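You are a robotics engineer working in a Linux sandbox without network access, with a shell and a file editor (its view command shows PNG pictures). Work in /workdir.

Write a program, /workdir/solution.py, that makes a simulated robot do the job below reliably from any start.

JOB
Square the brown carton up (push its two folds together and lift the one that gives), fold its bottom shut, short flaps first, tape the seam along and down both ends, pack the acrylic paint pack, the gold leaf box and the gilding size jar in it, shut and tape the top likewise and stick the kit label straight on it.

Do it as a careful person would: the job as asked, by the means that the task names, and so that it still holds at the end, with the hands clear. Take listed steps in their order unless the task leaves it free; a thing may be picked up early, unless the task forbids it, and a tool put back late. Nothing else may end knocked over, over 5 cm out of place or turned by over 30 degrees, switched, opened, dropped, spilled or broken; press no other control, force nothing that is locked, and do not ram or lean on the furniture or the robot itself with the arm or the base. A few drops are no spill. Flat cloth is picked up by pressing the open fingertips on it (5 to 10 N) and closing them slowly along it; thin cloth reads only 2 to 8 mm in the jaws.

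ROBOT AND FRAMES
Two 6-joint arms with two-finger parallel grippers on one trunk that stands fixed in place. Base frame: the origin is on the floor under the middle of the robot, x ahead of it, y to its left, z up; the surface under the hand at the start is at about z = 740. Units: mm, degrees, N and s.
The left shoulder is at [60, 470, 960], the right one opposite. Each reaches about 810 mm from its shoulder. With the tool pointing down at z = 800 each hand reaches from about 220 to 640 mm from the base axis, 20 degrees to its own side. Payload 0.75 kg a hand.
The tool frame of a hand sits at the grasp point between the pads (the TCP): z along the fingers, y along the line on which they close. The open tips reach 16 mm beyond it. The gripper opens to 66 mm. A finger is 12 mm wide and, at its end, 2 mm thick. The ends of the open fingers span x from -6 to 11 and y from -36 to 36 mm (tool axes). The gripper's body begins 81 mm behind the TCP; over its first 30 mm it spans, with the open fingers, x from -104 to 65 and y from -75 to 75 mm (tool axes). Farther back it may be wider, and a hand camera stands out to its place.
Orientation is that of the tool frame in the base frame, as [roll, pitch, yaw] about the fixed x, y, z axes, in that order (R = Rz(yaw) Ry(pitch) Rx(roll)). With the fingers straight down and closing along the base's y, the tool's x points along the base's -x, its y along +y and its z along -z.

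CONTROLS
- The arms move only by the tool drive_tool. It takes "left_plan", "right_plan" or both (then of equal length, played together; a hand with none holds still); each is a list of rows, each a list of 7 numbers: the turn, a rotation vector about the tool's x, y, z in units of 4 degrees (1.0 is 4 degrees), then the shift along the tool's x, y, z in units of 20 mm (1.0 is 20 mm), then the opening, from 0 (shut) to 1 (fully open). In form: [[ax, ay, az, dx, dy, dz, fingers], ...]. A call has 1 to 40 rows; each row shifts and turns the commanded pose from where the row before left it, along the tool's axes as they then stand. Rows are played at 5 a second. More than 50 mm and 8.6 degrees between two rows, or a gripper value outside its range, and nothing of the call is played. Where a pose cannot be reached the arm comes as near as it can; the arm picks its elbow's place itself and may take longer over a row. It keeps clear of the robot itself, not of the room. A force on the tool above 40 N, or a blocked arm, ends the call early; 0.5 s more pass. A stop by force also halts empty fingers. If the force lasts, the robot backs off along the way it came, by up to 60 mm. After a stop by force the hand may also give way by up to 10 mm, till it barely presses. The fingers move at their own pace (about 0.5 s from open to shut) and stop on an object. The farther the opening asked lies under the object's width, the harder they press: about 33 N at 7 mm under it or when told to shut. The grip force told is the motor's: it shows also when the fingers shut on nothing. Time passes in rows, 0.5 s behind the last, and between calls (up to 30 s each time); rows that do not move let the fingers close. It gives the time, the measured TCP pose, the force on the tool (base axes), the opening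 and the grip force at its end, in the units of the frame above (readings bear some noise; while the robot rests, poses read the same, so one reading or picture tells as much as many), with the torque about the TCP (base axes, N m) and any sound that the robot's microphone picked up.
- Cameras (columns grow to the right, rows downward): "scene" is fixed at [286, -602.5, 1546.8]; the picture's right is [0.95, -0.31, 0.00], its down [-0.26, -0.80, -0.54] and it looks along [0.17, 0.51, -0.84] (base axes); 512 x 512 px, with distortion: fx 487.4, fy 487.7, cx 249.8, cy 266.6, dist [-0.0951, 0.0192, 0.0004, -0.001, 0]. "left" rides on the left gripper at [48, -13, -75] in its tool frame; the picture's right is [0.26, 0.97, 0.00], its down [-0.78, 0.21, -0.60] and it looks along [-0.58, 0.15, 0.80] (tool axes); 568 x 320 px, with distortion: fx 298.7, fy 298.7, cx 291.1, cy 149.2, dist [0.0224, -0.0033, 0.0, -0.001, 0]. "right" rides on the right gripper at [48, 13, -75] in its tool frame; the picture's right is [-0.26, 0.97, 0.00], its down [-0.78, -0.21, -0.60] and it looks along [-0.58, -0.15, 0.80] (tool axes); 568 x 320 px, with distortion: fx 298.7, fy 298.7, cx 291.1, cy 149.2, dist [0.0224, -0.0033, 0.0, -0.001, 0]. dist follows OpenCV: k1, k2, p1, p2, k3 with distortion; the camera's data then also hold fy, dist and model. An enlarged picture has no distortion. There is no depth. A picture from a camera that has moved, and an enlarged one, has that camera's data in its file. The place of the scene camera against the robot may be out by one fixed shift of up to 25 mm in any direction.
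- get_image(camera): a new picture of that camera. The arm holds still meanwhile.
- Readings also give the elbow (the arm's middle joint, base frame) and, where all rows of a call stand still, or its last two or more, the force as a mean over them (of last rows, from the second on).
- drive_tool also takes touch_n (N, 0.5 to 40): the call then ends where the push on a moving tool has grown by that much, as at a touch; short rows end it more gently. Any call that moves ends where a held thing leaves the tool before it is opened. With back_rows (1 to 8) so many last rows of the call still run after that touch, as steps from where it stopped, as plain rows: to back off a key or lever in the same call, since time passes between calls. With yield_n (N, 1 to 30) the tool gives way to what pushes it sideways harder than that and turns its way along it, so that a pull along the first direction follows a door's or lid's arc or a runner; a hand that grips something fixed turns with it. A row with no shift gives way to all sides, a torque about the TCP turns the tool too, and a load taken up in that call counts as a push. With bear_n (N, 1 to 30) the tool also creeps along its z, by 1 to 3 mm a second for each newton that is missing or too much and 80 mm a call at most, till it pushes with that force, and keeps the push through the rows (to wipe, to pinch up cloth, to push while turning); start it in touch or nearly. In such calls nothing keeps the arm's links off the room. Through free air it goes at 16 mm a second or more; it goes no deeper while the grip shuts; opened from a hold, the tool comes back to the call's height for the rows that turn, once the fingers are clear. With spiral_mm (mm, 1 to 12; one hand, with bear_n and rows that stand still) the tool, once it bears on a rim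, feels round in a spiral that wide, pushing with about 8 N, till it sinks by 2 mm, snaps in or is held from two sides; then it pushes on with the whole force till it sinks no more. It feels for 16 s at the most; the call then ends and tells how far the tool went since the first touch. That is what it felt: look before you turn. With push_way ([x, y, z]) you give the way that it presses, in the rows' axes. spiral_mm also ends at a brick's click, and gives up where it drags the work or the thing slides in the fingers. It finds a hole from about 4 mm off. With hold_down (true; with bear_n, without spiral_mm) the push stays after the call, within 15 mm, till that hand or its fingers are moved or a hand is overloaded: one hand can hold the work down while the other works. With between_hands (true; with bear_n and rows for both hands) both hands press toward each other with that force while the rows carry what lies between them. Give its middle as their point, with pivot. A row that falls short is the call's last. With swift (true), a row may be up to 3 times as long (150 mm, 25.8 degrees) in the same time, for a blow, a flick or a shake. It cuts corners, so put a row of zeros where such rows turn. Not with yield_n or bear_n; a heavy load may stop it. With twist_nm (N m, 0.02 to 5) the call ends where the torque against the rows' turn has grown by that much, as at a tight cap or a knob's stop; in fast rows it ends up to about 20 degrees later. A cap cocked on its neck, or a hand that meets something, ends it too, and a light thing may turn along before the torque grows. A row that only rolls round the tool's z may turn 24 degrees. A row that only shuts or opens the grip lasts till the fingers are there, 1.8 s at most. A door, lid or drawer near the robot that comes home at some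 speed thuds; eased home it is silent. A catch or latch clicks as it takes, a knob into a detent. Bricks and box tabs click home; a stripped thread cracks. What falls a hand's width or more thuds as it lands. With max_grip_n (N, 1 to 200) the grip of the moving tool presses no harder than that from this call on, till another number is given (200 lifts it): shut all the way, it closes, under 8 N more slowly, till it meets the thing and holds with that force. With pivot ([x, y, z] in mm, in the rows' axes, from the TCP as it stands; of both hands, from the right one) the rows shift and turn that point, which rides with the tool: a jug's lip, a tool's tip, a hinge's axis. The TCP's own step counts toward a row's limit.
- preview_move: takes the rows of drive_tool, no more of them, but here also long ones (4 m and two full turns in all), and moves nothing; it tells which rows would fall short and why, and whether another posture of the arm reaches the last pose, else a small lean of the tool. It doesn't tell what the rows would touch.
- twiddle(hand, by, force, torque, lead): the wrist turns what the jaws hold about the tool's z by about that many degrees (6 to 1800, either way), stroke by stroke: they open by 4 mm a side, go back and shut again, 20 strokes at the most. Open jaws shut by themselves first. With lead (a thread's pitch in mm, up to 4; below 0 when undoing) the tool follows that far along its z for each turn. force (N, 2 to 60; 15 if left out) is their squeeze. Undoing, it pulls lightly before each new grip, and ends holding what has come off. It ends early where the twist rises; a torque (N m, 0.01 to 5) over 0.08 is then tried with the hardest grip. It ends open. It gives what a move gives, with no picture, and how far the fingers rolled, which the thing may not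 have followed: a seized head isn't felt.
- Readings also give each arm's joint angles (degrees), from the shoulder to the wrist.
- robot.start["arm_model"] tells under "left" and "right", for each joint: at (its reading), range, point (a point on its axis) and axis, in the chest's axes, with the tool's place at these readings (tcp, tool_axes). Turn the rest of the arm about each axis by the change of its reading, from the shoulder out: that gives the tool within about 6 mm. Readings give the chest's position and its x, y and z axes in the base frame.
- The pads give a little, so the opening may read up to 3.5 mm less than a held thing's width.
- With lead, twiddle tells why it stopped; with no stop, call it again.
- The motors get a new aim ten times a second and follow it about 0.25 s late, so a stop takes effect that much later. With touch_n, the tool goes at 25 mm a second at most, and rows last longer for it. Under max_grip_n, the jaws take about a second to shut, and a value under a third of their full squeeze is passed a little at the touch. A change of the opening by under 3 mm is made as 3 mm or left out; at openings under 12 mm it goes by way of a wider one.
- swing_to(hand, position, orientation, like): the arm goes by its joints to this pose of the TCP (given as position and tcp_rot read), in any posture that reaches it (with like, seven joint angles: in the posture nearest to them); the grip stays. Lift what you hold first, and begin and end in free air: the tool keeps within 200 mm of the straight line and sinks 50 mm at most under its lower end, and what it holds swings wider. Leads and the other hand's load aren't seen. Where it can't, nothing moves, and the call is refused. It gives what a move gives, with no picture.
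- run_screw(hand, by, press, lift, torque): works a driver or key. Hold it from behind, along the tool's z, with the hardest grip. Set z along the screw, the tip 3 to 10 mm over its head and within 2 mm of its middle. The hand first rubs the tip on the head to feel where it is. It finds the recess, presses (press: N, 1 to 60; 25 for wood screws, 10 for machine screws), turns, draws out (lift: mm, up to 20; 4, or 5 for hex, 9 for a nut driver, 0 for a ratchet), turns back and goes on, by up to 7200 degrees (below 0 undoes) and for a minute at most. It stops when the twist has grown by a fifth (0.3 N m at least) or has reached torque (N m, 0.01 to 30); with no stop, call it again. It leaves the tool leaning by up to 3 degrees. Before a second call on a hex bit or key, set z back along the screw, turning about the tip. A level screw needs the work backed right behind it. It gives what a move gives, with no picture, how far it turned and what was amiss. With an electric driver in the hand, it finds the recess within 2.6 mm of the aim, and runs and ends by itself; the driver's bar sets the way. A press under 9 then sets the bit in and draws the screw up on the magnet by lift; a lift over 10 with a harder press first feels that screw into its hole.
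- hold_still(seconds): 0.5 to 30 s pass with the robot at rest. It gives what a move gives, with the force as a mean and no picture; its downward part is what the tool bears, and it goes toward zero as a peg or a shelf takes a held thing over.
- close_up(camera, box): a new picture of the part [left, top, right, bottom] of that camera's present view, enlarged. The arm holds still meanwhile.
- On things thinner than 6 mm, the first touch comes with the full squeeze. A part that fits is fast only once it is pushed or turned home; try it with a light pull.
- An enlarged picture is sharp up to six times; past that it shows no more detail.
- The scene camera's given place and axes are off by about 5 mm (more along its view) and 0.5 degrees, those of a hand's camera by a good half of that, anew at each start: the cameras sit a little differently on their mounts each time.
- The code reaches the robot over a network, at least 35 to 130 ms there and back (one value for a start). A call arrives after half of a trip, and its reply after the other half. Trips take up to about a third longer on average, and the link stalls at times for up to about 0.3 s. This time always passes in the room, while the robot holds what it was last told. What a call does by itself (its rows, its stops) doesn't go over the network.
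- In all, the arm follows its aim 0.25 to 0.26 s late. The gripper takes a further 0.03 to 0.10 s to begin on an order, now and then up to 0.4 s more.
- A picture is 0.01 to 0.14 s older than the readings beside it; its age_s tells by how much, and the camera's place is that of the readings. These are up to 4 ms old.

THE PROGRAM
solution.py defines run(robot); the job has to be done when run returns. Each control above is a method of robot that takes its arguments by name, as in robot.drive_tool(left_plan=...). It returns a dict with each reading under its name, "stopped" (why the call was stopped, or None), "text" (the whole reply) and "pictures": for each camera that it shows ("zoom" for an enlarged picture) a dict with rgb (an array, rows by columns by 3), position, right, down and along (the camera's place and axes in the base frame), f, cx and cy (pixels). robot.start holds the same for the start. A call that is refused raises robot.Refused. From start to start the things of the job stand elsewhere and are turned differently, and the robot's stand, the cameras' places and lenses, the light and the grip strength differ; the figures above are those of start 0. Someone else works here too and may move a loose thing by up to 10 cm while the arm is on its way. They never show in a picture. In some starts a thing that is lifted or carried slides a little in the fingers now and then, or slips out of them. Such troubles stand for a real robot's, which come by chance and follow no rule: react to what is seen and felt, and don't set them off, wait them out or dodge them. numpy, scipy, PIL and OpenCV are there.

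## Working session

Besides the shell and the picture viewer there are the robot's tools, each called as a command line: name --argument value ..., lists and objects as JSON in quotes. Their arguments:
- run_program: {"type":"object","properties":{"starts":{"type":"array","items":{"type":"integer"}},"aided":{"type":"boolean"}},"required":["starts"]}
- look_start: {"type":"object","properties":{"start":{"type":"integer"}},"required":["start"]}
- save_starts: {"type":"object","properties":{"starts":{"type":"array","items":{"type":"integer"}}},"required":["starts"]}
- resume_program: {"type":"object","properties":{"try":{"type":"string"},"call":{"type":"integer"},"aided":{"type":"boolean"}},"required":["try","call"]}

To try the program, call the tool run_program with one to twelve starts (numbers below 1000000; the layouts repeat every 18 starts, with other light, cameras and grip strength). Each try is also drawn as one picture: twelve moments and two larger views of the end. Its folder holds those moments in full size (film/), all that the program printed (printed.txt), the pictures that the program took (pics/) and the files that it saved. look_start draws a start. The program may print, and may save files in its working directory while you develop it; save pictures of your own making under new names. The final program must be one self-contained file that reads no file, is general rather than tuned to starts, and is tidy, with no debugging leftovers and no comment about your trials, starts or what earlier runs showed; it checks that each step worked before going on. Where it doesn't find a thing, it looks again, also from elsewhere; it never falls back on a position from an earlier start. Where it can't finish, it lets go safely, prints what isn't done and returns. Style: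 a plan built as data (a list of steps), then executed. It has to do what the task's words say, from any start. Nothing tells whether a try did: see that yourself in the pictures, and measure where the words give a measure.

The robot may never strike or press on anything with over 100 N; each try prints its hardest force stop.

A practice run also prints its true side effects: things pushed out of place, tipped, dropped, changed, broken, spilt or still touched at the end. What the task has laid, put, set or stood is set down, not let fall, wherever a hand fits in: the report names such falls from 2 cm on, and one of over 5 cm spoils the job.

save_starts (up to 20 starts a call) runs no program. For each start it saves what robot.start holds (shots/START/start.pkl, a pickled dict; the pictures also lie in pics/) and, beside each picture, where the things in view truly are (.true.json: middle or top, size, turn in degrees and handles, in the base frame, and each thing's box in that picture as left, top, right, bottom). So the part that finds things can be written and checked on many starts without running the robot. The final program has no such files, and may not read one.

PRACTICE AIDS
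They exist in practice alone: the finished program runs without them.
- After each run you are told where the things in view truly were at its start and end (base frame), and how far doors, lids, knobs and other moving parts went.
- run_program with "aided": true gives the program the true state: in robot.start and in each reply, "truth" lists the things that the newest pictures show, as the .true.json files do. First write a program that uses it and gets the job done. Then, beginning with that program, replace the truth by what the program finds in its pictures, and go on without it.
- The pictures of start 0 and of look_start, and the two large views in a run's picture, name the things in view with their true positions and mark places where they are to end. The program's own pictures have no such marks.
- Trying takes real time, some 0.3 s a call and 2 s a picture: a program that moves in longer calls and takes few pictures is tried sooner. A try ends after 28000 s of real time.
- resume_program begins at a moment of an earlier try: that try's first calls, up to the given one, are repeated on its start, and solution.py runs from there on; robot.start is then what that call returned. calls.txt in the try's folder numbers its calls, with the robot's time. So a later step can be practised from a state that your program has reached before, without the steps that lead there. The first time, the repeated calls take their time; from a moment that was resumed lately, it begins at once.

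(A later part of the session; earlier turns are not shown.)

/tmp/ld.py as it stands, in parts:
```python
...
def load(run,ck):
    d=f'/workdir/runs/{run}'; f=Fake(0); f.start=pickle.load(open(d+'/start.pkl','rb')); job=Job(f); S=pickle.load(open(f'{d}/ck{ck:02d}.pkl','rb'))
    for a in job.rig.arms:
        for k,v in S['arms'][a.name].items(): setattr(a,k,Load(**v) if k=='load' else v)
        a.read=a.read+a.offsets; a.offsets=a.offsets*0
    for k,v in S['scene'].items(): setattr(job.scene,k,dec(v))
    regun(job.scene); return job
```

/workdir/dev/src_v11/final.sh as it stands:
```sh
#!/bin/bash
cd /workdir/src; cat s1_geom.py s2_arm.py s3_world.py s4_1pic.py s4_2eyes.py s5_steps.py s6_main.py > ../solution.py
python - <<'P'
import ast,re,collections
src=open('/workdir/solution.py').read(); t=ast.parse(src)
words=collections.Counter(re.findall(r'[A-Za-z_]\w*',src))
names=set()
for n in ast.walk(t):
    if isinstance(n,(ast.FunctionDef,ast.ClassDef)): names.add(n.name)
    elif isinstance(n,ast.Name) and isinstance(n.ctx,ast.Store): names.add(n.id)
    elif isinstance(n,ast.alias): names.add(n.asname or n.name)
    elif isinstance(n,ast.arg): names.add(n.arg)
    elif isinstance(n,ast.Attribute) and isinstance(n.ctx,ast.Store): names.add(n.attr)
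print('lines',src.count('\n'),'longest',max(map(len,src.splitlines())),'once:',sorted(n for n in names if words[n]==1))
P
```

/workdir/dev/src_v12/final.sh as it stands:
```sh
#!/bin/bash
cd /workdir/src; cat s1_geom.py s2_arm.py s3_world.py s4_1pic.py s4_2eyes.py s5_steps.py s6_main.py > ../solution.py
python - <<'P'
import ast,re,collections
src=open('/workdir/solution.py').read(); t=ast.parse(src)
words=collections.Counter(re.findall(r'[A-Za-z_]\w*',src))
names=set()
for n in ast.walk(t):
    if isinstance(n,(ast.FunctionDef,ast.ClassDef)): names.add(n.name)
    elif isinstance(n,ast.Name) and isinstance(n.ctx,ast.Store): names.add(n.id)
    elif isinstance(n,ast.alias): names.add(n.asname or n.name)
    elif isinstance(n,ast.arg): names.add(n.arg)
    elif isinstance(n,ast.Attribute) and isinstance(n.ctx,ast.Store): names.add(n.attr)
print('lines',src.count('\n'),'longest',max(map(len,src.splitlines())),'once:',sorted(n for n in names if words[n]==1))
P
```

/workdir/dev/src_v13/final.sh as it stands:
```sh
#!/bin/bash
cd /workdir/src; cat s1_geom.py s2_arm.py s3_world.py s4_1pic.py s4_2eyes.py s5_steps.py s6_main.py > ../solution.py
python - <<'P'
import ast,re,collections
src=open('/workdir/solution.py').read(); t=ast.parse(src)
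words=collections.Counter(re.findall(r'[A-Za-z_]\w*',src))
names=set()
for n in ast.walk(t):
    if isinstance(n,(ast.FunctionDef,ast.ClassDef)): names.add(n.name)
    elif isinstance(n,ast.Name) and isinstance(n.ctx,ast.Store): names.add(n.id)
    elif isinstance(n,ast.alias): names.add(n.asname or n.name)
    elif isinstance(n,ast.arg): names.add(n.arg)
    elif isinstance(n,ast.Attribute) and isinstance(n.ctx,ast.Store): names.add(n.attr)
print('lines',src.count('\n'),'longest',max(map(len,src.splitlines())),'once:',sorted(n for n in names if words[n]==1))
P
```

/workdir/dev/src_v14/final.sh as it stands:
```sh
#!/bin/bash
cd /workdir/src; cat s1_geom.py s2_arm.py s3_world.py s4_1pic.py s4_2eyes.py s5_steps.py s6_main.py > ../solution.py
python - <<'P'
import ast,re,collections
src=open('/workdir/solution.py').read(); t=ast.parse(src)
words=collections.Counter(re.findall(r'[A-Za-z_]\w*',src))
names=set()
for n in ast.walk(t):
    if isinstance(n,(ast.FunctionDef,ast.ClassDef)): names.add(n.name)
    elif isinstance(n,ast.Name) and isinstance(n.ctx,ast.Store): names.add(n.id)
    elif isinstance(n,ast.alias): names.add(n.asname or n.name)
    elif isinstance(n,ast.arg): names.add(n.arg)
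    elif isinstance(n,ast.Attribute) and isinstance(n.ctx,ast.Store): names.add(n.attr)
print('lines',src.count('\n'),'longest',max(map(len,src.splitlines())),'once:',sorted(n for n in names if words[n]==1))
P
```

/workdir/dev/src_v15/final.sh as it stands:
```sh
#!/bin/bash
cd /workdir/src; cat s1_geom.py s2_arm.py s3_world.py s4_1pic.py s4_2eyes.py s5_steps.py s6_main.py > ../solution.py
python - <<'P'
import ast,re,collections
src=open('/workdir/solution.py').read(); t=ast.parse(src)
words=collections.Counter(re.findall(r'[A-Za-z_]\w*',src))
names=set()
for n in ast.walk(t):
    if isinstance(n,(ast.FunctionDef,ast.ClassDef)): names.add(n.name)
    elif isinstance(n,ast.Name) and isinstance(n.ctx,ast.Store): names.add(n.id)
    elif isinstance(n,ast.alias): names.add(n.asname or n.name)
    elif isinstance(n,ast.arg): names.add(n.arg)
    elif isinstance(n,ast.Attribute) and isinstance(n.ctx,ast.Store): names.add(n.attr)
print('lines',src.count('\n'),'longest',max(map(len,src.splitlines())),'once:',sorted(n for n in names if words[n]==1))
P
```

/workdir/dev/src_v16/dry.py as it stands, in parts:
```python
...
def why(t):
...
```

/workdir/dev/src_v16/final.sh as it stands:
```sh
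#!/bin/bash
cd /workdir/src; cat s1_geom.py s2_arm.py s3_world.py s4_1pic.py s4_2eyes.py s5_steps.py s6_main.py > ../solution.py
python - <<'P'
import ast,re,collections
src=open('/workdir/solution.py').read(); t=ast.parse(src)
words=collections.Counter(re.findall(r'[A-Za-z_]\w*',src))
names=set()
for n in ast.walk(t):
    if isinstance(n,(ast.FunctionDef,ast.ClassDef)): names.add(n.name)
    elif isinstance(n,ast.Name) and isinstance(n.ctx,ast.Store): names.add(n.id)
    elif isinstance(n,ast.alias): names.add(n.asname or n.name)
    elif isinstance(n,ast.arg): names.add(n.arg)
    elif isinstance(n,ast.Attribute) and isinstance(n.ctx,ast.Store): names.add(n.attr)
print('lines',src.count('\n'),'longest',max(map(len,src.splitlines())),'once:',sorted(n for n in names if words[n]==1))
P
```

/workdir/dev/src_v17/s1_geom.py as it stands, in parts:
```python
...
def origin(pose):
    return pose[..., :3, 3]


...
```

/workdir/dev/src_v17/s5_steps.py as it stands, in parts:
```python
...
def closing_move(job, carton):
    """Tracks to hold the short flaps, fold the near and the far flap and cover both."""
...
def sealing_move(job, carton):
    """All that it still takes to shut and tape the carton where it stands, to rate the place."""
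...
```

```bash
cd /workdir; grep -n "confirm(" -B22 -A16 src/s5_steps.py src/s4_2eyes.py src/s6_main.py | grep -v "^--" | head -150; grep -n "does not stay" src/*.py
```

```text
src/s5_steps.py-38-    def close_in(self, *tracks):
src/s5_steps.py-39-        self.play("near", *tracks)
src/s5_steps.py-40-        self.rig.settle(*(track.arm for track in tracks))
src/s5_steps.py-41-
src/s5_steps.py-42-    def approach(self, *tracks):
src/s5_steps.py-43-        self.begin(*tracks)
src/s5_steps.py-44-        self.close_in(*tracks)
src/s5_steps.py-45-
src/s5_steps.py-46-    def reach(self, thing, plan, what, hands=2):
src/s5_steps.py-47-        """Plan a move, clear its way and bring the hands of its first tracks close to the thing;
src/s5_steps.py-48-        all over again if the thing then turns out to be elsewhere. One hand alone also follows a small shift."""
src/s5_steps.py-49-        if self.retries:
src/s5_steps.py-50-            self.eyes.find(thing)
src/s5_steps.py-51-        for attempt in range(6):
src/s5_steps.py-52-            move = feasible(plan(), what)
src/s5_steps.py-53-            if move.cartons and make_way(self, move):
src/s5_steps.py-54-                continue
src/s5_steps.py-55-            tracks, planned_for = move.tracks[:hands], origin(thing.pose)
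src/s5_steps.py-56-            idle = self.rig.other(tracks[0].arm)
src/s5_steps.py-57-            if idle.is_free and ball_gaps(tracks[0].balls(), idle.body()).min() < (40 if hands == 2 else 150):
src/s5_steps.py-58-                self.eyes.rest(idle, origin(thing.pose))
src/s5_steps.py-59-            self.begin(*tracks)
src/s5_steps.py:60:            if self.eyes.confirm(thing, 2, attempt):
src/s5_steps.py-61-                self.close_in(*tracks)
src/s5_steps.py:62:                if self.eyes.confirm(thing, 5, attempt):
src/s5_steps.py-63-                    first = tracks[0].shifted(origin(thing.pose) - planned_for) if hands == 1 else tracks[0]
src/s5_steps.py-64-                    return move._replace(tracks=(first, *move.tracks[1:]))
src/s5_steps.py-65-                self.rig.play(*(track["near"].reversed() for track in tracks))
src/s5_steps.py-66-            self.eyes.find(thing)
src/s5_steps.py-67-        raise Trouble(f"the {thing.name} does not stay in one place")
src/s5_steps.py-68-
src/s5_steps.py-69-    def pick_up(self, thing, grasp, track):
src/s5_steps.py-70-        arm = grasp.arm
src/s5_steps.py-71-        self.play("in", track)
src/s5_steps.py-72-        require(np.linalg.norm(arm.miss) < 8, f"the hand does not get round the {thing.name}")
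src/s5_steps.py-73-        self.play("shut", track, max_grip_n=grasp.squeeze)
src/s5_steps.py-74-        require(abs(arm.width - grasp.width) < 4, f"the jaws have missed the {thing.name}")
src/s5_steps.py-75-        self.held = thing, grasp, self.homes.pop(thing.name, arm.target @ invert(grasp.pose))
src/s5_steps.py-76-        arm.load, thing.pose = grasp.load, None
src/s5_steps.py-77-        self.play("lift", track)
src/s5_steps.py-78-        self.check_hold()
src/s4_2eyes.py-197-    def find(self, thing, all_round=False):
src/s4_2eyes.py-198-        """Bring what is believed about the thing up to date, by a glance if that will do."""
src/s4_2eyes.py-199-        sighting = self.sight([thing], self.glance(*extent(thing)))
src/s4_2eyes.py-200-        if all_round or not sighting.fit.plain:
src/s4_2eyes.py-201-            guess = sighting.thing if sighting.fit.sure else thing
src/s4_2eyes.py-202-            sighting = self.sight(guess.postures(), self.views(*extent(guess)))
src/s4_2eyes.py-203-        if not sighting.tell(thing):
src/s4_2eyes.py-204-            self.discover([thing])
src/s4_2eyes.py-205-
src/s4_2eyes.py-206-    def update(self, thing):
src/s4_2eyes.py-207-        """Correct what is believed about the thing by what shows as the arms stand."""
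src/s4_2eyes.py-208-        self.near_by(thing, self.glance(*extent(thing))).tell(thing)
src/s4_2eyes.py-209-
src/s4_2eyes.py-210-    def in_hand(self, thing, arm, grip):
src/s4_2eyes.py-211-        """The thing's pose as the cameras show it in the hand, which took it with the pose `grip`."""
src/s4_2eyes.py-212-        def held(values):
src/s4_2eyes.py-213-            return thing.at(arm.pose @ back(PADS) @ nudge(values) @ invert(grip @ back(PADS)))
src/s4_2eyes.py-214-
src/s4_2eyes.py-215-        result = fit(self.glance(*extent(held(np.zeros(6)))), lambda values: held(values).boxes(),
src/s4_2eyes.py-216-                     SLIPPAGE, (25, 16, 9, 5, 3, 3), BACKDROP)
src/s4_2eyes.py-217-        return Sighting(held(result.values), result)
src/s4_2eyes.py-218-
src/s4_2eyes.py:219:    def confirm(self, thing, tolerance, leniency):
src/s4_2eyes.py-220-        """Whether the thing is where it is believed to be, by what shows as the arms stand. For a close
src/s4_2eyes.py-221-        fit, even a single edge is worth heeding."""
src/s4_2eyes.py-222-        sighting = self.refine(thing, self.glance(*extent(thing)))
src/s4_2eyes.py-223-        near = offset_between(thing, sighting.thing) < tolerance + leniency + sighting.fit.doubt
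src/s4_2eyes.py-224-        sighting.tell(thing, roughly=thing.close_fit)
src/s4_2eyes.py-225-        hidden = sighting.fit.shown < min(12, 4 + 3 * sighting.fit.matched + leniency)
src/s4_2eyes.py-226-        return hidden or (near and sighting.fit.share > SURE - .09 * leniency)
src/s4_2eyes.py-227-
src/s4_2eyes.py-228-    def discover(self, things, pictures=()):
src/s4_2eyes.py-229-        """Search the whole table for the things, from ever more places."""
src/s4_2eyes.py-230-        missing, pictures = list(things), list(pictures)
src/s4_2eyes.py-231-        for spots in LOOKOUTS:
src/s4_2eyes.py-232-            for x, y in spots:
src/s4_2eyes.py-233-                arm = self.rig.left if y > -100 else self.rig.right
src/s4_2eyes.py-234-                if arm.is_free:
src/s4_2eyes.py-235-                    pictures += self.face(arm, vec(x, y, TABLE), 160)
src/s5_steps.py:67:        raise Trouble(f"the {thing.name} does not stay in one place")
```

```bash
cd /workdir; grep -n "def closing_move" -A95 src/s5_steps.py; cat /tmp/ld.py; grep -n "AT_A_PINCH" src/*.py
```

```text
681:def closing_move(job, carton):
682-    """Tracks to hold the short flaps, fold the near and the far flap and cover both."""
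683-    top, room = top_of(carton), work_room(job.scene)
684-
685-    def holding(up, press=0, dip=90, **how):
686-        return Key(top @ shift(0, -25, up) @ aim(-90, dip), 1, -press * Z, **how)
687-
688-    def covering(across, up, press=0, grip=1, rows=4):
689-        """Pressing draws the fingertips back, which would tip the carton."""
690-        return Key(top @ shift(62 - press / 3.5, across, up) @ aim(168, 48), grip, -press * Z, rows=rows)
691-
692-    above = holding(100, dip=72)
693-    hold = {"near": [above, holding(35)], "press": [holding(-9, 2, pace=8)],
694-            "leave": [holding(35, pace=15), above]}
695-    cover = {"near": [covering(10, 100), covering(10, 75, rows=1)],
696-             "catch": [covering(10, 52), covering(10, 38, 1), covering(8, 27, 2, .94)],
697-             "press": [covering(6, 12, 5, .84), covering(3, 6, 14, .76), covering(0, 9, 32, .76, 5)]}
698-    near, far = (first_fair(Track(arm, long_flap_legs(carton, arm.side, last, *style, from_above), room)
699-                            for style in styles for from_above in (False, True))
700-                 for arm, last, styles in ((job.left, 76, NEAR_STYLES), (job.right, 66, FLAP_STYLES)))
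701-    return Move((Track(job.right, hold, room), near, far, Track(job.left, cover, room)))
702-
703-
704-def check_pinch(*arms):
705-    require(all(1 < arm.width < 6 for arm in arms), "the jaws have missed a flap")
706-
707-
708-def fold_long_flaps(job):
709-    """The left hand stays on the flaps, which would spring open without it."""
710-    scene = job.scene
711-
712-    def fold(track, wall, angle):
713-        job.play("in", track)
714-        job.play("shut", track, max_grip_n=HARDEST)
715-        check_pinch(track.arm)
716-        job.play("fold", track)
717-        scene.carton = scene.carton.with_flaps([wall], angle)
718-
719-    def plan():
720-        """Long flaps that lean in already keep the short ones down."""
721-        tracks = closing_move(job, scene.carton).tracks
722-        return Move(tracks[1:] if scene.carton.flaps[0, [NEAR, FAR]].max() > 25 else tracks)
723-
724-    def anew(index):
725-        """Folding shifts the carton, so each further track is planned after a glance."""
726-        job.eyes.update(scene.carton)
727-        track = feasible(closing_move(job, scene.carton).tracks[index], "fold the long flaps", AT_A_PINCH)
728-        job.approach(track)
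729-        return track
730-
731-    *holds, near, _, _ = job.reach(scene.carton, plan, "fold the long flaps").tracks
732-    job.holds_flaps = True
733-    for hold in holds:
734-        job.play("press", hold)
735-    fold(near, NEAR, 76)
736-    scene.carton = scene.carton.with_flaps((LEFT, RIGHT), 88)
737-    for hold in holds:
738-        job.play("leave", hold)
739-    far = anew(2)
740-    fold(far, FAR, 66)
741-    job.play("leave", near)
742-    scene.carton = scene.carton.with_flaps([NEAR], SPRUNG)
743-    cover = anew(3)
744-    job.play("catch", cover)
745-    job.play("leave", far)
746-    job.play("press", cover)
747-    scene.carton = scene.carton.with_flaps(range(4), 90)
748-
749-
750-def cover_flaps(job):
751-    """Set the left hand on flaps that are shut."""
752-    cover = feasible(closing_move(job, job.scene.carton).tracks[-1], "hold the flaps down")
753-    job.approach(cover)
754-    job.play("catch", cover)
755-    job.play("press", cover)
756-
757-
758-def spread_move(job, carton, walls):
759-    """The hands push two opposite flaps outward from within, one against the other."""
760-    angles = np.linspace(0, SPREAD, 8)
761-
762-    def legs(side, wall, dip, roll):
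763-        def key(angle, force=0, off=0, up=0, **how):
764-            flap = carton.with_flaps([wall], angle).boxes()[3 * wall + 1].pose
765-            pose = carton.pose @ aim(90 + 90 * side, dip, roll)
766-            pose[:3, 3] = place(flap, (0, CARD / 2 + 6 + off, 15)) + up * Z
767-            return Key(pose, 0, -force * flap[:3, 1], **how)
768-
769-        clear = 14 + FLAP * sin(max(0, carton.flaps[0, wall]))
770-        return {"near": [key(0, off=clear, up=70), key(0, off=clear)],
771-                "spread": [key(angle, min(7, -angle / 7), rows=3) for angle in angles],
772-                "leave": [key(angle, off=3, rows=2) for angle in angles[:2:-1]]
773-                + [key(angles[3], off=12, up=70)]}
774-
775-    room = work_room(job.scene)
776-    styles = ((62, 0), (62, 180)) if NEAR in walls else ((78, 90), (78, -90))
import sys; ARGS=sys.argv[1:]; sys.argv=sys.argv[:1]
exec(open('/workdir/src/dry.py').read())
np.set_printoptions(precision=1,suppress=True,linewidth=170)
def dec(v):
    if isinstance(v,tuple) and v and isinstance(v[0],str) and v[0]=='@': return globals()[v[1]](**{k:dec(x) for k,x in v[2].items() if v[1]=='Box' or k in globals()[v[1]].__dataclass_fields__})
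    if isinstance(v,list): return [dec(x) for x in v]
    return v
def load(run,ck):
    d=f'/workdir/runs/{run}'; f=Fake(0); f.start=pickle.load(open(d+'/start.pkl','rb')); job=Job(f); S=pickle.load(open(f'{d}/ck{ck:02d}.pkl','rb'))
    for a in job.rig.arms:
        for k,v in S['arms'][a.name].items(): setattr(a,k,Load(**v) if k=='load' else v)
        a.read=a.read+a.offsets; a.offsets=a.offsets*0
    for k,v in S['scene'].items(): setattr(job.scene,k,dec(v))
    regun(job.scene); return job
src/s2_arm.py:189:AT_A_PINCH = -2.0       # the least to spare for a move that has to follow on one already made
src/s2_arm.py:244:        if self.spare > AT_A_PINCH:
src/s5_steps.py:106:        pose = self.set_down(feasible(first_possible(tracks), f"put the {thing.name} back", AT_A_PINCH))
src/s5_steps.py:727:        track = feasible(closing_move(job, scene.carton).tracks[index], "fold the long flaps", AT_A_PINCH)
src/s5_steps.py:955:    steady = feasible(steadying_track(job, scene.carton), "hold the carton", AT_A_PINCH)
```

```bash
cd /workdir; export OMP_NUM_THREADS=1 OPENBLAS_NUM_THREADS=1; sed -i 's/< tolerance + leniency + sighting.fit.doubt/< tolerance + leniency ** 2 + sighting.fit.doubt/' src/s4_2eyes.py; grep -n "leniency \*\* 2" src/s4_2eyes.py; cat runs/134_start4050/printed.txt | head -40; grep -n "def feasible" -A14 src/*.py; grep -n "def why" -A25 src/dry.py
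```

```text
223:        near = offset_between(thing, sighting.thing) < tolerance + leniency ** 2 + sighting.fit.doubt
Setback at 'fold the long bottom flaps': no room or reach to fold the long flaps
Setback at 'fold the long bottom flaps': no room or reach to fold the long flaps
Setback at 'stand it bottom up': it has not worked
src/dry.py:45:def feasible(o,what,least=0):
src/dry.py-46-    if o is not None and (V or o.spare<THR):
src/dry.py-47-        m=f'{STEP[0][:11]}/{what[:6]}: {o.spare:.0f}'+''.join(' '+why(t) for t in getattr(o,'tracks',[o]) if t.spare<THR)+(f' lim {o.limit:.0f}' if getattr(o,'limit',99)<THR else '')
src/dry.py-48-        if m not in LOG and not (m.startswith('pack') and o.spare>2.5 and not V): LOG.append(m)
src/dry.py-49-    return _f(o,what,least)
src/dry.py-50-_sa=set_aside
src/dry.py-51-def set_aside(job,items,moves): LOG.append('ASIDE@'+STEP[0][:9]); _sa(job,items,moves)
src/dry.py-52-def make(n):
src/dry.py-53-    job=Job(Fake(n)); Eyes.survey=lambda s:fill_scene(s.scene,n); return job
src/dry.py-54-def dry(n,upto=99):
src/dry.py-55-    job=make(n); t0=time.time(); ROWS[0]=0; NEAR_ARMS[:]=99,''; LOG.clear(); places=[]
src/dry.py-56-    for st in PLAN[:upto]:
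src/dry.py-57-        STEP[0]=st.name; t=time.time()
src/dry.py-58-        try: st.do(job); require(st.check(job),'check')
src/dry.py-59-        except Trouble as e: print(n,'FAIL',st.name,e,LOG); return job
--
src/s5_steps.py:185:def feasible(option, what, least=0.0):
src/s5_steps.py-186-    require(option is not None and option.spare > least, f"no room or reach to {what}")
src/s5_steps.py-187-    return option
src/s5_steps.py-188-
src/s5_steps.py-189-
src/s5_steps.py-190-def pick_track(grasp, poses, room, lift=80):
src/s5_steps.py-191-    """The best way to take a thing from above, as if it had one of these poses."""
src/s5_steps.py-192-    def legs(pose):
src/s5_steps.py-193-        def key(opening, up=0, **how):
src/s5_steps.py-194-            return Key(shift(z=up) @ pose @ grasp.pose, opening, **how)
src/s5_steps.py-195-
src/s5_steps.py-196-        return {"near": [key(grasp.opening, 90), key(grasp.opening, 40)], "in": [key(grasp.opening, pace=10)],
src/s5_steps.py-197-                "shut": [key(0), key(0, rows=7)], "lift": [key(0, lift, pace=15)]}
src/s5_steps.py-198-
src/s5_steps.py-199-    return best_track(grasp.arm, map(legs, poses), room, may_flip=False)
34:def why(t):
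35-    if t.rows is None: return t.arm.name[0]+':reach'
36-    Q=t.rows[:,:6]; js=joint_spare(Q)
37-    leg=lambda i:next(n for n,sp in t.spans.items() if i<sp[-1].stop)
38-    if js<=t.spare+.01:
39-        m=np.minimum(Q-JOINT_LOW-3,JOINT_HIGH-Q-3); m[:,2]=Q[:,2]-22; m[:,4]=np.minimum(m[:,4],np.abs(Q[:,4])-5); m[1:]=np.minimum(m[1:],35-np.abs(np.diff(Q,axis=0))); i,j=np.unravel_index(m.argmin(),m.shape)
40-        return f'{t.arm.name[0]}:q{j+1}={Q[i,j]:.0f}@{leg(i)}'
41-    B=t.balls(); i=t.room.gaps(B).argmin(); b=B[i,FIRST_FOREARM_BALL:]; D=np.array([x.distance(b[:,:3])-b[:,3] for x in t.room.boxes]); k,j=np.unravel_index(D.argmin(),D.shape)
42-    if D.min()-3>t.spare+.01: return f'{t.arm.name[0]}:table@{leg(i)}'
43-    return f'{t.arm.name[0]}:box{origin(t.room.boxes[k].pose).round().astype(int)}ball{j}@{leg(i)}'
44-_f=feasible; LOG=[]
45-def feasible(o,what,least=0):
46-    if o is not None and (V or o.spare<THR):
47-        m=f'{STEP[0][:11]}/{what[:6]}: {o.spare:.0f}'+''.join(' '+why(t) for t in getattr(o,'tracks',[o]) if t.spare<THR)+(f' lim {o.limit:.0f}' if getattr(o,'limit',99)<THR else '')
48-        if m not in LOG and not (m.startswith('pack') and o.spare>2.5 and not V): LOG.append(m)
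49-    return _f(o,what,least)
50-_sa=set_aside
51-def set_aside(job,items,moves): LOG.append('ASIDE@'+STEP[0][:9]); _sa(job,items,moves)
52-def make(n):
53-    job=Job(Fake(n)); Eyes.survey=lambda s:fill_scene(s.scene,n); return job
54-def dry(n,upto=99):
55-    job=make(n); t0=time.time(); ROWS[0]=0; NEAR_ARMS[:]=99,''; LOG.clear(); places=[]
56-    for st in PLAN[:upto]:
57-        STEP[0]=st.name; t=time.time()
58-        try: st.do(job); require(st.check(job),'check')
59-        except Trouble as e: print(n,'FAIL',st.name,e,LOG); return job
```

```bash
cd /workdir; cat src/s6_main.py
```

```text
# ---------------------------------------------------------------------------- checks

def seen_carton(job, all_round=False):
    job.eyes.find(job.scene.carton, all_round)
    return job.scene.carton


def is_squared(carton):
    return abs(carton.shear - 90) < 13


def lies_ready(job):
    carton = seen_carton(job)
    return is_squared(carton) or erecting_move(job, carton).spare > 0


def is_open(job):
    return seen_carton(job).shear >= GAPING


def is_square(job):
    return is_squared(seen_carton(job))


def is_set(job, standing, work):
    carton = seen_carton(job)
    return carton.stands == standing and work(job, carton).spare > 0


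def stands_for_sealing(job):
    return is_set(job, True, sealing_move)


def is_turned(job):
    return is_set(job, False, standing_move) or job.scene.carton.stands_on_bottom


def is_top_up(job):
    return is_set(job, True, packing_move) and job.scene.carton.stands_on_bottom


def flaps_within(job, walls, least, most, all_round=False):
    angles = seen_carton(job, all_round).flaps[0, list(walls)]
    return least < angles.min() and angles.max() < most


def is_shut(job):
    """Whether all flaps are down; a hand that holds them has to bear on both sides of the seam."""
    if not flaps_within(job, range(4), 70, 100):
        return False
    _, across, up = place(invert(top_of(job.scene.carton)), origin(job.left.pose))
    return job.left.is_free or (abs(across) < 19 and 0 < up < 20)


def is_taped(job):
    seen_carton(job)
    return not job.holds_flaps and tape_shows(job) and is_shut(job)


def gun_is_back(job):
    return job.held is None and job.scene.gun.name not in job.homes


def is_packed(job, index):
    seen_carton(job)
    item = job.scene.items[index]
    return item.slot is not None and item_shows(job, item)


def is_labelled(job):
    seen_carton(job)
    skew = label_skew(job)
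    return skew is not None and abs(skew) < 10


def hands_are_clear(job):
    return all(gaps(arm.body(), job.scene.boxes()) > 20 for arm in job.rig.arms)


# ---------------------------------------------------------------------------- the plan

class Step(NamedTuple):
    name: str
    do: Callable
    check: Callable
    anchor: bool = False    # after a setback, the work goes on from the last anchor


def sealing(end, placing):
    gun_in_place = Step("have the tape gun in its place", return_gun, gun_is_back, anchor=True)
    return [gun_in_place,
            placing,
            Step(f"fold the short {end} flaps", fold_short_flaps,
                 partial(flaps_within, walls=(LEFT, RIGHT), least=55, most=100, all_round=True)),
            Step(f"fold the long {end} flaps", fold_long_flaps, is_shut),
            Step(f"tape the {end}", tape_seam, is_taped),
            gun_in_place]


def spreading(kind, walls):
    return Step(f"spread the {kind} flaps", partial(spread_flaps, walls=walls),
                partial(flaps_within, walls=walls, least=-90, most=-12))


PLAN = [
    Step("find the things", lambda job: job.eyes.survey(), lambda job: not job.scene.unseen, anchor=True),
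    Step("lay the flat carton ready", lay_carton_ready, lies_ready, anchor=True),
    Step("push its folds together and lift the one that gives", open_carton, is_open),
    Step("square the carton up", square_carton, is_square),
    *sealing("bottom", Step("stand it bottom up",
                            partial(set_carton, standing=True, places=sealing_places, work=sealing_move),
                            stands_for_sealing)),
    Step("lay it on its side", partial(set_carton, standing=False, places=turning_places, work=standing_move),
         is_turned, anchor=True),
    Step("stand it top up", partial(set_carton, standing=True, places=packing_places, work=packing_move),
         is_top_up),
    spreading("long", (NEAR, FAR)),
    spreading("short", (LEFT, RIGHT)),
    *(Step(f"pack the {item.name}", partial(pack_item, index=index), partial(is_packed, index=index))
      for index, item in enumerate(Scene().items)),
    *sealing("top", Step("draw it over for taping", tow_to_sealing, stands_for_sealing)),
    Step("make room for the label", make_room_for_label, partial(is_set, standing=True, work=label_move),
         anchor=True),
    Step("stick the label on", stick_label, is_labelled),
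    Step("take the hands clear", clear_hands, hands_are_clear, anchor=True),
]
MOST_RETRIES = 5


def work_through(job, plan):
    """Carry out the steps, going back after setbacks; returns those that are not done."""
    index, begun, retries = 0, 0, [0] * len(plan)
    while index < len(plan):
        step, job.retries = plan[index], retries[index]
        try:
            if index >= begun or not step.check(job):
                begun = max(begun, index + 1)
                step.do(job)
                require(step.check(job), "it has not worked")
            index += 1
        except (Trouble, ValueError) as trouble:
            print(f"Setback at '{step.name}': {trouble}")
            with suppress(Trouble, ValueError):
                job.let_go()
            retries[index] += 1
            if retries[index] > MOST_RETRIES or job.held:
                break
            while index and not plan[index].anchor:
                index -= 1
    return plan[index:]


def run(robot):
    job = Job(robot)
    undone = work_through(job, PLAN)
    if undone and job.scene.carton and not job.held:
        with suppress(Trouble, ValueError):
            clear_hands(job)
    for step in undone:
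        print("Not done:", step.name)
```

```bash
cd /workdir; export OMP_NUM_THREADS=1 OPENBLAS_NUM_THREADS=1; ls runs/134_start4050/ | grep -E "^ck|log" | tr '\n' ' '; grep -n -i "setback\|^== \|STEP" runs/134_start4050/log.txt | head -40; cat > /tmp/c4050.py <<'E'
exec(open('/tmp/ld.py').read())
for ck in (6,7):
    try: job=load('134_start4050',ck)
    except Exception as e: print(ck,e); continue
    c=job.scene.carton
    print(ck,origin(c.pose),c.flaps,c.shear)
    m=closing_move(job,c); print(m.spare,[ (round(t.spare,1),why(t)) for t in m.tracks])
    m=sealing_move(job,c); print('seal',m.spare,[ (round(t.spare,1),why(t)) for t in m.tracks])
E
python /tmp/c4050.py; grep -n "def sealing_move" -B2 -A25 src/s5_steps.py; grep -n "def sealing_places" -A25 src/s5_steps.py; grep -n "def set_carton" -A50 src/s5_steps.py
```

```text
ck01.pkl ck02.pkl ck03.pkl ck04.pkl ck05.pkl ck06.pkl ck07.pkl ck08.pkl ck09.pkl ck10.pkl ck11.pkl ck12.pkl ck13.pkl ck14.pkl ck15.pkl ck16.pkl ck17.pkl ck18.pkl ck19.pkl ck20.pkl ck21.pkl ck22.pkl ck23.pkl ck24.pkl ck25.pkl ck26.pkl ck99.pkl log.txt 1:== 0 find the things (call 0, t 0, real 0)
12:== 1 lay the flat carton ready (call 65, t 207, real 529)
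28:== 2 push its folds together and lift the one that gives (call 133, t 326, real 753)
37:== 3 square the carton up (call 159, t 368, real 799)
46:== 4 have the tape gun in its place (call 194, t 430, real 862)
47:== 5 stand it bottom up (call 194, t 430, real 862)
53:== 6 fold the short bottom flaps (call 216, t 473, real 910)
58:== 7 fold the long bottom flaps (call 242, t 530, real 969)
59:!! Setback at 'fold the long bottom flaps': no room or reach to fold the long flaps
65:== 7 fold the long bottom flaps (call 259, t 542, real 988)
67:!! Setback at 'fold the long bottom flaps': no room or reach to fold the long flaps
71:== 5 stand it bottom up (call 268, t 550, real 998)
77:!! Setback at 'stand it bottom up': it has not worked
81:== 5 stand it bottom up (call 303, t 610, real 1056)
90:== 7 fold the long bottom flaps (call 345, t 660, real 1108)
102:== 8 tape the bottom (call 395, t 737, real 1204)
126:== 9 have the tape gun in its place (call 454, t 857, real 1379)
127:== 10 lay it on its side (call 454, t 857, real 1379)
133:== 11 stand it top up (call 484, t 909, real 1446)
154:== 12 spread the long flaps (call 592, t 1083, real 1713)
159:== 13 spread the short flaps (call 612, t 1120, real 1763)
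164:== 14 pack the acrylic paint pack (call 628, t 1150, real 1797)
171:== 15 pack the gold leaf box (call 661, t 1217, real 1867)
178:== 16 pack the gilding size jar (call 690, t 1277, real 1936)
185:== 17 have the tape gun in its place (call 716, t 1322, real 1999)
186:== 18 draw it over for taping (call 716, t 1322, real 1999)
192:== 19 fold the short top flaps (call 738, t 1371, real 2091)
197:== 20 fold the long top flaps (call 761, t 1426, real 2172)
208:== 21 tape the top (call 810, t 1511, real 2305)
234:== 22 have the tape gun in its place (call 878, t 1639, real 2598)
235:== 23 make room for the label (call 878, t 1639, real 2598)
238:== 24 stick the label on (call 883, t 1639, real 2605)
247:== 25 take the hands clear (call 921, t 1715, real 2743)
6 [ 383.7 -141.5  866.5] [[-1.1  1.4 -2.5 -1.1]
 [-1.2  0.1  0.8 -0.1]] 88.66268743332144
9.665514268363836 [(12.0, 'r:table@near'), (12.0, 'l:table@near'), (np.float64(9.7), 'r:q3=32@near'), (12.0, 'l:table@near')]
seal 5.893889294335793 [(12.0, 'l:table@near'), (12.0, 'r:table@near'), (12.0, 'l:table@near'), (np.float64(9.7), 'r:q3=32@near'), (12.0, 'l:table@near'), (12.0, 'r:table@near'), (12.0, 'l:table@near'), (np.float64(5.9), 'r:q3=28@finish')]
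7 [ 383.2 -145.1  866.5] [[-1.4 76.   2.9 76. ]
 [-1.1  1.2  3.   0.3]] 87.53302152939936
-0.20694858767863522 [(12.0, 'r:table@near'), (12.0, 'l:table@near'), (np.float64(-0.2), 'r:q3=22@near'), (12.0, 'l:table@near')]
seal -0.20694858767863522 [(12.0, 'l:table@near'), (12.0, 'r:table@near'), (12.0, 'l:table@near'), (np.float64(-0.2), 'r:q3=22@near'), (12.0, 'l:table@near'), (12.0, 'r:table@near')]
876-
877-
878:def sealing_move(job, carton):
879-    """All that it still takes to shut and tape the carton where it stands, to rate the place."""
880-    *folding, cover = closing_move(job, carton).tracks
881-    tracks, shut = (cover,), carton
882-    if carton.flaps[0].min() < 70:
883-        tracks += (*folding, *short_flap_move(job, carton).tracks)
884-        shut = carton.at(shift(5, 15) @ carton.pose @ rot_z(-5))
885-    if Move(tracks).spare > 0:
886-        tracks += (steadying_track(job, shut), *stroke_move(job, shut)[0].tracks)
887-    return Move(tracks, (carton,)).heeding(work_room(job.scene))
888-
889-
890-def tape_shows(job):
891-    """Whether tape shows along the seam and down both ends; each hand looks from its own end."""
892-    top, end = top_of(job.scene.carton), LENGTH / 2 + CARD
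893-    stations = [*itertools.product((end, -end), (-12, -30)), *((x, CARD / 2) for x in range(-90, 91, 36))]
894-    points = place(top, [(x, y + dy, z) for x, z in stations for y in (0, -52, 52)
895-                         for dy in (-5, 0, 5)]).reshape(-1, 3, 3, 3)
896-    (along, up), found = np.transpose(stations), np.zeros(len(stations), bool)
897-    for arm in job.rig.arms:
898-        own = arm.side * along > 0
899-        for picture in job.eyes.inspect(arm, place(top, (arm.side * end, 0, -15)), top[:3, :3] @ (arm.side, 0, .7)):
900-            warmth = picture.warmth(points).mean(-1)
901-            found |= (own | (up > 0)) & (warmth[:, 0] > np.fmax(warmth[:, 1], warmth[:, 2]) + .12)
902-            if found[own].all():
903-                break
411:def sealing_places(scene):
412-    nearest = max(370, scene.near_edge + 62)
413-    return [(x, y, toward) for toward in (124, 122, 126, 120, 128) for x in (nearest, nearest + 15)
414-            for y in (-145, -130, -160)]
415-
416-
417-def packing_places(scene):
418-    nearest = max(335, scene.near_edge + 55)
419-    return [(x, y, toward) for x in (nearest, nearest + 20) for y in (-20, 10, -50, 40) for toward in (90, 102)]
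420-
421-
422-def tip_move(job, carton, places):
423-    return best_of(lift_move(job, carton, carton.tipped().moved_to(*p)) for p in places)
424-
425-
426-def set_carton(job, standing, places, work):
427-    """Set the carton down at one of the places, standing or lying as asked. If that takes a quarter
428-    turn, its top goes away from the robot."""
429-    carton = job.scene.carton
430-    turned = carton if carton.stands == standing else carton.tipped()
431-    relocate(job, lift_move, [turned.moved_to(*p) for p in places(job.scene)], work, "turn the carton")
432-
433-
434-def standing_move(job, carton):
435-    return tip_move(job, carton, packing_places(job.scene)[:6])
436-
426:def set_carton(job, standing, places, work):
427-    """Set the carton down at one of the places, standing or lying as asked. If that takes a quarter
428-    turn, its top goes away from the robot."""
429-    carton = job.scene.carton
430-    turned = carton if carton.stands == standing else carton.tipped()
431-    relocate(job, lift_move, [turned.moved_to(*p) for p in places(job.scene)], work, "turn the carton")
432-
433-
434-def standing_move(job, carton):
435-    return tip_move(job, carton, packing_places(job.scene)[:6])
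436-
437-
438-# ---------------------------------------------------------------------------- squaring up
439-
440-OVERBEND = 132.0
441-PRISING = ((82, 29), (88, 34), (76, 39))    # the finger's slope and its squeeze, try by try
442-GAPING = 15.0       # angle between the walls from which the jaws fit round the raised fold
443-# Angles between the walls as the carton is opened, each with its share of the squeeze.
444-OPENING = {"squeeze": ((FLAT, .15), (FLAT, .5), (FLAT, 1)),
445-           "lift": ((5, 1), (10, 1), (18, .75), (30, .48)),
446-           "open": ((42, .27), (54, .15), (66, .11), (66, .11)),
447-           "ease": ((54, .08), (42, .04), (30, 0), (22, 0))}
448-STRADDLE = 30.0     # how far from the fold a fingertip presses on the top wall
449-
450-
451-def backing_legs(carton, stages, roll):
452-    """A fingertip on the table backs the left fold, with a push for each angle between the walls."""
453-    base = carton.base
454-
455-    def key(angle=carton.shear, push=0, press=5, off=0, up=0, **how):
456-        dip = 54 - max(0, angle - 40) * .17
457-        return Key(base @ shift(0, LENGTH / 2 + 1 + off, 1.5 + up) @ aim(-80, dip, roll), 0,
458-                   -push * base[:3, 1] - press * Z, **how)
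459-
460-    last = list(stages.values())[-1][-1][0]
461-    return {"near": [key(press=0, off=20, up=60), key(press=0, off=16, up=13)],
462-            "down": [key(press=0, off=6, rows=4), key(off=6, rows=2)],
463-            "touch": [key(rows=4)],
464-            **{name: [key(*stage, rows=2) for stage in own] for name, own in stages.items()},
465-            "leave": [key(last, press=0, off=off, up=up, rows=2) for off, up in ((8, 0), (20, 40), (20, 90))]
466-            if last < 45 else
467-            [key(last, press=0), key(last, press=0, off=60, up=60), key(40, press=0, off=130, up=170)]}
468-
469-
470-def prising_legs(carton, stages, dip, roll):
471-    """A fingertip feels for the table and lifts the right fold. The finger stands so steeply that its
472-    back meets the upper layer of card and cannot ride over it."""
473-    base = carton.base
474-
475-    def key(angle=carton.shear, push=0, press=0, off=0, up=0, **how):
476-        low = np.interp(angle, (11, 30), (-2.2, 2))
```

```bash
cd /workdir; sed -n 610,680p src/s5_steps.py; sed -n 58,100p runs/134_start4050/log.txt | cut -c1-220; grep -n "def first_fair" -A16 src/*.py; grep -n "def relocate" -A45 src/s5_steps.py
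```

```text
# ---------------------------------------------------------------------------- flaps

SHORT_REST, SPREAD, SPREAD_REST = 76.0, -70.0, -32.0        # angles of the flaps
HARDEST = 200       # squeeze


def short_flap_move(job, carton):
    """Each hand pushes its short flap in and well past flat, so that it stays nearly flat."""
    way = ((15, 60, 0), (30, 60, 1), (45, 60, 2), (60, 58, 2), (75, 55, 3),
           (90, 52, 3), (105, 48, 4), (120, 44, 4), (130, 42, 5))

    def legs(end, dip):
        first = min(carton.flaps[0, LEFT if end > 0 else RIGHT], SPREAD_REST * carton.stands_on_bottom)

        def key(angle, radius, force=0, out=0, up=0, rows=1):
            flap = carton.pose @ shift(end * LENGTH / 2, 15, SHORT_HINGE) @ rot_y(-end * angle)
            done = np.clip((angle - 30) / 80, 0, 1)
            pose = carton.pose @ rot_x(-5 * done) @ aim(90 + 90 * end, dip + (64 - dip) * done, 90 * end)
            pose[:3, 3] = place(flap, (end * (5.5 + out), 0, radius)) + up * Z
            return Key(pose, 0, -end * force * flap[:3, 0], rows=rows)

        return {"near": [key(first, 60, out=25 - first, up=40), key(first, 60, out=22)],
                "fold": [key(*point, rows=3) for point in ((first, 60), (first / 2, 60), *way)],
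                "leave": [key(angle, radius, out=3, rows=2) for angle, radius, _ in way[:3:-1]]
                + [key(45, 60, out=70)]}

    room = work_room(job.scene)
    return Move(tuple(best_track(arm, (legs(arm.side, dip) for dip in (40, 50, 58)), room)
                      for arm in job.rig.arms))


def fold_short_flaps(job):
    carton = job.scene.carton
    move = job.reach(carton, lambda: short_flap_move(job, carton), "fold the short flaps")
    job.play("fold", *move.tracks)
    job.scene.carton = carton.with_flaps((LEFT, RIGHT), SHORT_REST)
    job.rig.wait(20)
    job.play("leave", *move.tracks)


def top_of(carton):
    return carton.pose @ shift(z=LONG_HINGE)


# How steeply a hand takes a flap, and which way up. A steep hand on the near flap would bar the far one.
FLAP_STYLES = list(itertools.product((28, 45, 60), (180, 0)))
NEAR_STYLES = list(itertools.product((28, 20, 33), (0, 180)))


def flap_grip(pose, side, angle, pitch, roll):
    """The hand on a long flap's side edge: on the near flap from the left (side 1) or on the far
    one from the right (side -1)."""
    return (pose @ shift(0, side * WIDTH / 2, LONG_HINGE) @ rot_x(side * angle)
            @ shift(side * 84, side * CARD / 2, 52) @ aim(90 + 90 * side, pitch, roll))


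def long_flap_legs(carton, side, last, pitch, roll, from_above):
    first = carton.flaps[0, NEAR if side > 0 else FAR]

    def key(angle, grip, out=0, up=0, **how):
        return Key(shift(z=up) @ flap_grip(carton.pose, side, angle, pitch, roll) @ back(out), grip, **how)

    return {"near": [key(first, .5, *((0, off - 5) if from_above else (off, 0))) for off in (55, 40)],
            "in": [key(first, .5, pace=10)],
            "shut": [key(first, 0), key(first, 0, rows=5)],
            "fold": [key(angle, 0) for angle in np.linspace(first, last, 18)[1:]],
            "leave": [key(last, .22, rows=3), key(last, .22, 55)]}


== 7 fold the long bottom flaps (call 242, t 530, real 969)
!! Setback at 'fold the long bottom flaps': no room or reach to fold the long flaps
   244 away     r [ 455 -130 1111] e[-1.3 -0.4 -1.7] r0.1 F[-15  -7  -8] w65.7
   245 away     l [ 398   24 1165] e[-0.3  0.7 -0. ] r0.3 F[-6  9 -6] w65.7
     245 find None [388/443 d0.5 n2 p3] up [ 382.8 -145.4  866.5] az 129.1 tilt 0 sh 87 fl [-1. 76.  3. 76.] [-1.  2.  3.  0.]
     248 find None [296/343 d0.5 n2 p3] up [ 383.4 -144.8  866.5] az 128.5 tilt 0 sh 88 fl [-2. 76.  2. 76.] [-1.  2.  3.  0.]
     256 find None [295/347 d0.5 n2 p3] up [ 382.7 -145.5  866.5] az 129.4 tilt 0 sh 87 fl [-2. 76.  4. 76.] [-1.  2.  3.  0.]
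== 7 fold the long bottom flaps (call 259, t 542, real 988)
     259 find None [294/350 d0.5 n2 p3] up [ 382.8 -145.4  866.5] az 129.4 tilt 0 sh 87 fl [-2. 76.  4. 76.] [-1.  2.  3.  0.]
!! Setback at 'fold the long bottom flaps': no room or reach to fold the long flaps
   264 away     r [ 510 -135 1035] e[2.1 1.  0.3] r0.4 F[-2 -2  0] w65.7
   265 away     l [ 396   24 1164] e[-0.1  2.3 -2. ] r0.3 F[-5  9 -6] w65.7
     265 find None [318/360 d0.5 n2 p3] up [ 382.7 -144.9  866.5] az 128.9 tilt 0 sh 87 fl [-2. 76.  3. 76.] [-1.  2.  3.  0.]
== 5 stand it bottom up (call 268, t 550, real 998)
     273 confirm True [100/100 d1.8 n1 p3] up [ 383.2 -144.7  866.5] az 128.1 tilt 0 sh 89 fl [-2. 76.  1. 76.] [-1.  1.  3.  0.]
     281 confirm True [92/99 d1.7 n1 p3] up [ 383.2 -144.6  866.5] az 128.0 tilt 0 sh 89 fl [-2. 76.  1. 76.] [-1.  1.  3.  0.]
   285 take     l [311 -58 893] e[-2.1  0.5 -1.9] r0.3 F[-10  15   6] w48.6 | r [ 449 -229  895] e[-3.7  2.2  0.6] r0.6 F[10 -8 -3] w47.7
   286 move     l [318 -67 892] e[-1.5  2.9 -2.1] r0.6 F[-11  16   6] w48.6 | r [ 446 -246  895] e[-4.2  3.7  0.9] r1.1 F[ 4 -8  2] w47.7
     287 find None [259/281 d0.5 n1 p3] up [ 390.2 -151.8  866.5] az 129.4 tilt 0 sh 88 fl [-1. 76.  2. 76.] [-0.  1.  3.  1.]
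!! Setback at 'stand it bottom up': it has not worked
   299 away     r [ 462 -279 1066] e[-1.1 -0.1 -0.3] r0.4 F[-2  0 -5] w65.7
   300 away     l [ 325  -64 1091] e[-2.  -1.1 -2.4] r0.5 F[ 0  0 -6] w63.6
     300 find None [303/343 d0.5 n2 p3] up [ 390.3 -151.7  866.5] az 129.4 tilt 0 sh 88 fl [-0. 76.  2. 76.] [ 0.  1.  3. -0.]
== 5 stand it bottom up (call 303, t 610, real 1056)
     303 find None [301/336 d0.6 n1 p3] up [ 390.  -151.8  866.5] az 129.3 tilt 0 sh 88 fl [ 0. 76.  2. 76.] [1. 1. 3. 1.]
     310 confirm True [100/100 d1.9 n1 p3] up [ 390.  -152.2  866.5] az 128.4 tilt 0 sh 88 fl [-3. 76.  1. 76.] [1. 0. 3. 1.]
     318 confirm True [97/99 d1.5 n1 p3] up [ 390.3 -151.8  866.5] az 128.5 tilt 0 sh 88 fl [-2. 76.  1. 76.] [1. 0. 3. 1.]
   322 take     l [318 -65 895] e[-1.6  0.4  0.9] r0.4 F[-8 12  3] w47.7 | r [ 457 -236  895] e[-2.9  1.8  0.2] r0.5 F[ 9 -8 -1] w47.7
   323 move     l [309 -66 895] e[-2.1 -0.4  0.8] r0.3 F[-8  9  5] w47.7 | r [ 427 -253  896] e[-1.9  1.4  1.2] r0.8 F[ 8 -9  3] w47.7
     324 find None [251/263 d0.5 n1 p3] up [ 374.9 -154.8  866.5] az 125.3 tilt 0 sh 88 fl [-0. 76.  2. 76.] [1. 1. 2. 1.]
     334 find None [253/269 d0.5 n1 p3] up [ 374.7 -154.7  866.5] az 125.2 tilt 0 sh 87 fl [-0. 76.  2. 76.] [1. 1. 2. 1.]
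     342 find None [250/268 d0.5 n1 p3] up [ 374.7 -154.7  866.5] az 125.3 tilt 0 sh 87 fl [-0. 76.  2. 76.] [1. 1. 2. 1.]
== 7 fold the long bottom flaps (call 345, t 660, real 1108)
     345 find None [252/268 d0.5 n1 p3] up [ 374.6 -154.7  866.5] az 125.3 tilt 0 sh 88 fl [-0. 76.  2. 76.] [1. 1. 3. 1.]
     353 confirm True [104/106 d1.9 n1 p3] up [ 374.5 -155.2  866.5] az 124.7 tilt 0 sh 88 fl [-2. 76.  2. 76.] [1. 1. 3. 0.]
     360 confirm True [126/145 d1.4 n1 p3] up [ 375.7 -154.7  866.5] az 124.8 tilt 0 sh 88 fl [-0. 76.  2. 76.] [-0.  1.  2.  0.]
   364 press    r [ 397 -139  909] e[1.8 0.9 0.6] r0.4 F[2 1 6] w66.0
   367 fold     l [ 305 -100  934] e[-0.7  0.3  2.6] r0.7 F[ 0 -1  5] w2.7
     368 update None [99/101 d1.9 n1 p3] up [ 373.9 -155.8  866.5] az 125.1 tilt 0 sh 88 fl [-1. 88. 76. 88.] [-0.  1.  2.  0.]
   377 fold     r [ 446 -208  943] e[1.  0.4 3.2] r0.6 F[4 2 4] w2.7
     378 update None [117/123 d1.0 n1 p3] up [ 371.5 -153.3  866.5] az 123.3 tilt 0 sh 88 fl [66. 88. 42. 88.] [-0.  1.  1.  0.]
   390 catch    l [ 328 -108  953] e[-3.2 -1.9  8.8] r0.9 F[ 0 -2  8] w63.0
   392 press    l [ 330 -109  924] e[-12.9   0.5  -1.9] r1.9 F[-3  6 16] w49.8
src/s2_arm.py:291:def first_fair(options, spare=lambda option: option.spare):
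src/s2_arm.py-292-    """The first option with a fair amount to spare, else the one with most."""
src/s2_arm.py-293-    return best_of(options, lambda option: min(3 * spare(option), AMPLE))
src/s2_arm.py-294-
src/s2_arm.py-295-
src/s2_arm.py-296-def first_possible(options):
src/s2_arm.py-297-    return best_of(options, lambda option: AMPLE if option.spare > 0 else option.spare)
src/s2_arm.py-298-
src/s2_arm.py-299-
src/s2_arm.py-300-def resample(rows, count):
src/s2_arm.py-301-    """`count` rows evenly along the given ones, less the first."""
src/s2_arm.py-302-    at = np.linspace(0, len(rows) - 1, count + 1)[1:]
src/s2_arm.py-303-    return np.column_stack([np.interp(at, np.arange(len(rows)), column) for column in rows.T])
src/s2_arm.py-304-
src/s2_arm.py-305-
src/s2_arm.py-306-def sweep(joints):
src/s2_arm.py-307-    return np.linalg.norm(joints * JOINT_SWEEP, axis=-1)
389:def relocate(job, mover, goals, work, what):
390-    """Bring the carton to the first of the goals that leaves room for `work`."""
391-    def option(goal):
392-        planned = work(job, goal.upright())
393-        if planned.spare <= 0:
394-            return planned, planned
395-        move = mover(job, job.scene.carton, goal)
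396-        return move._replace(limit=min(move.limit, planned.spare)), planned
397-
398-    move, planned = best_of(map(option, goals), lambda pair: pair[0].spare)
399-    make_way(job, feasible(move, what), planned)
400-    goal = move.cartons[-1]
401-    move = job.reach(job.scene.carton, lambda: mover(job, job.scene.carton, goal), what)
402-    carry(job, move, pinched=mover is tow_move)
403-
404-
405-def turning_places(scene):
406-    nearest = max(355, scene.near_edge + 55)
407-    return [(x, y, toward) for toward in (90, 102) for x in (nearest, nearest + 25)
408-            for y in (-100, -60, -140, -20, -180)]
409-
410-
411-def sealing_places(scene):
412-    nearest = max(370, scene.near_edge + 62)
413-    return [(x, y, toward) for toward in (124, 122, 126, 120, 128) for x in (nearest, nearest + 15)
414-            for y in (-145, -130, -160)]
415-
416-
417-def packing_places(scene):
418-    nearest = max(335, scene.near_edge + 55)
419-    return [(x, y, toward) for x in (nearest, nearest + 20) for y in (-20, 10, -50, 40) for toward in (90, 102)]
420-
421-
422-def tip_move(job, carton, places):
423-    return best_of(lift_move(job, carton, carton.tipped().moved_to(*p)) for p in places)
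424-
425-
426-def set_carton(job, standing, places, work):
427-    """Set the carton down at one of the places, standing or lying as asked. If that takes a quarter
428-    turn, its top goes away from the robot."""
429-    carton = job.scene.carton
430-    turned = carton if carton.stands == standing else carton.tipped()
431-    relocate(job, lift_move, [turned.moved_to(*p) for p in places(job.scene)], work, "turn the carton")
432-
433-
434-def standing_move(job, carton):
```

```bash
cd /workdir; src/final.sh; mkdir -p dev/src_v18; cp src/s[1-6]*.py dev/src_v18/; cp solution.py dev/final_v6.py; python -c "import ast;ast.parse(open('solution.py').read())"; grep -n -i -E "debug|trial|run [0-9]|start [0-9]|truth|open\(|pickle" solution.py | head; head -40 solution.py
```

```text
lines 3100 longest 118 once: ['__getitem__']
1265:        trials = []
1267:            trials.append((sketch(values + change), [invert(picture.pose) for picture in pictures]))
1268:        boxes = trials[-1][0]
1274:                points = np.array([place(views[i], own.on(varied)) for varied, views in trials])
2957:def is_open(job):
"""Erect the brown carton, pack the kit, tape the carton shut and label it.

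Lengths are in mm, angles in degrees, forces in N. Poses are 4x4 matrices in the base frame.
A hand's frame has the tool's axes and sits between the fingertips. PLAN, at the end of the
file, lists the steps; run() works through it.
"""
import itertools
import math
from contextlib import suppress
from copy import copy
from dataclasses import dataclass, field, replace
from functools import cache, partial
from typing import Callable, NamedTuple

import cv2
import numpy as np
from scipy.sparse.csgraph import dijkstra
from scipy.spatial.transform import Rotation


class Trouble(Exception):
    """Something did not go as planned."""


class Refusal(Trouble):
    """The robot has refused a call."""


class NoWay(Trouble):
    """An arm cannot get to where it is wanted."""


def require(condition, complaint):
    if not condition:
        raise Trouble(complaint)


# ---------------------------------------------------------------------------- geometry

X, Y, Z = np.eye(3)
```

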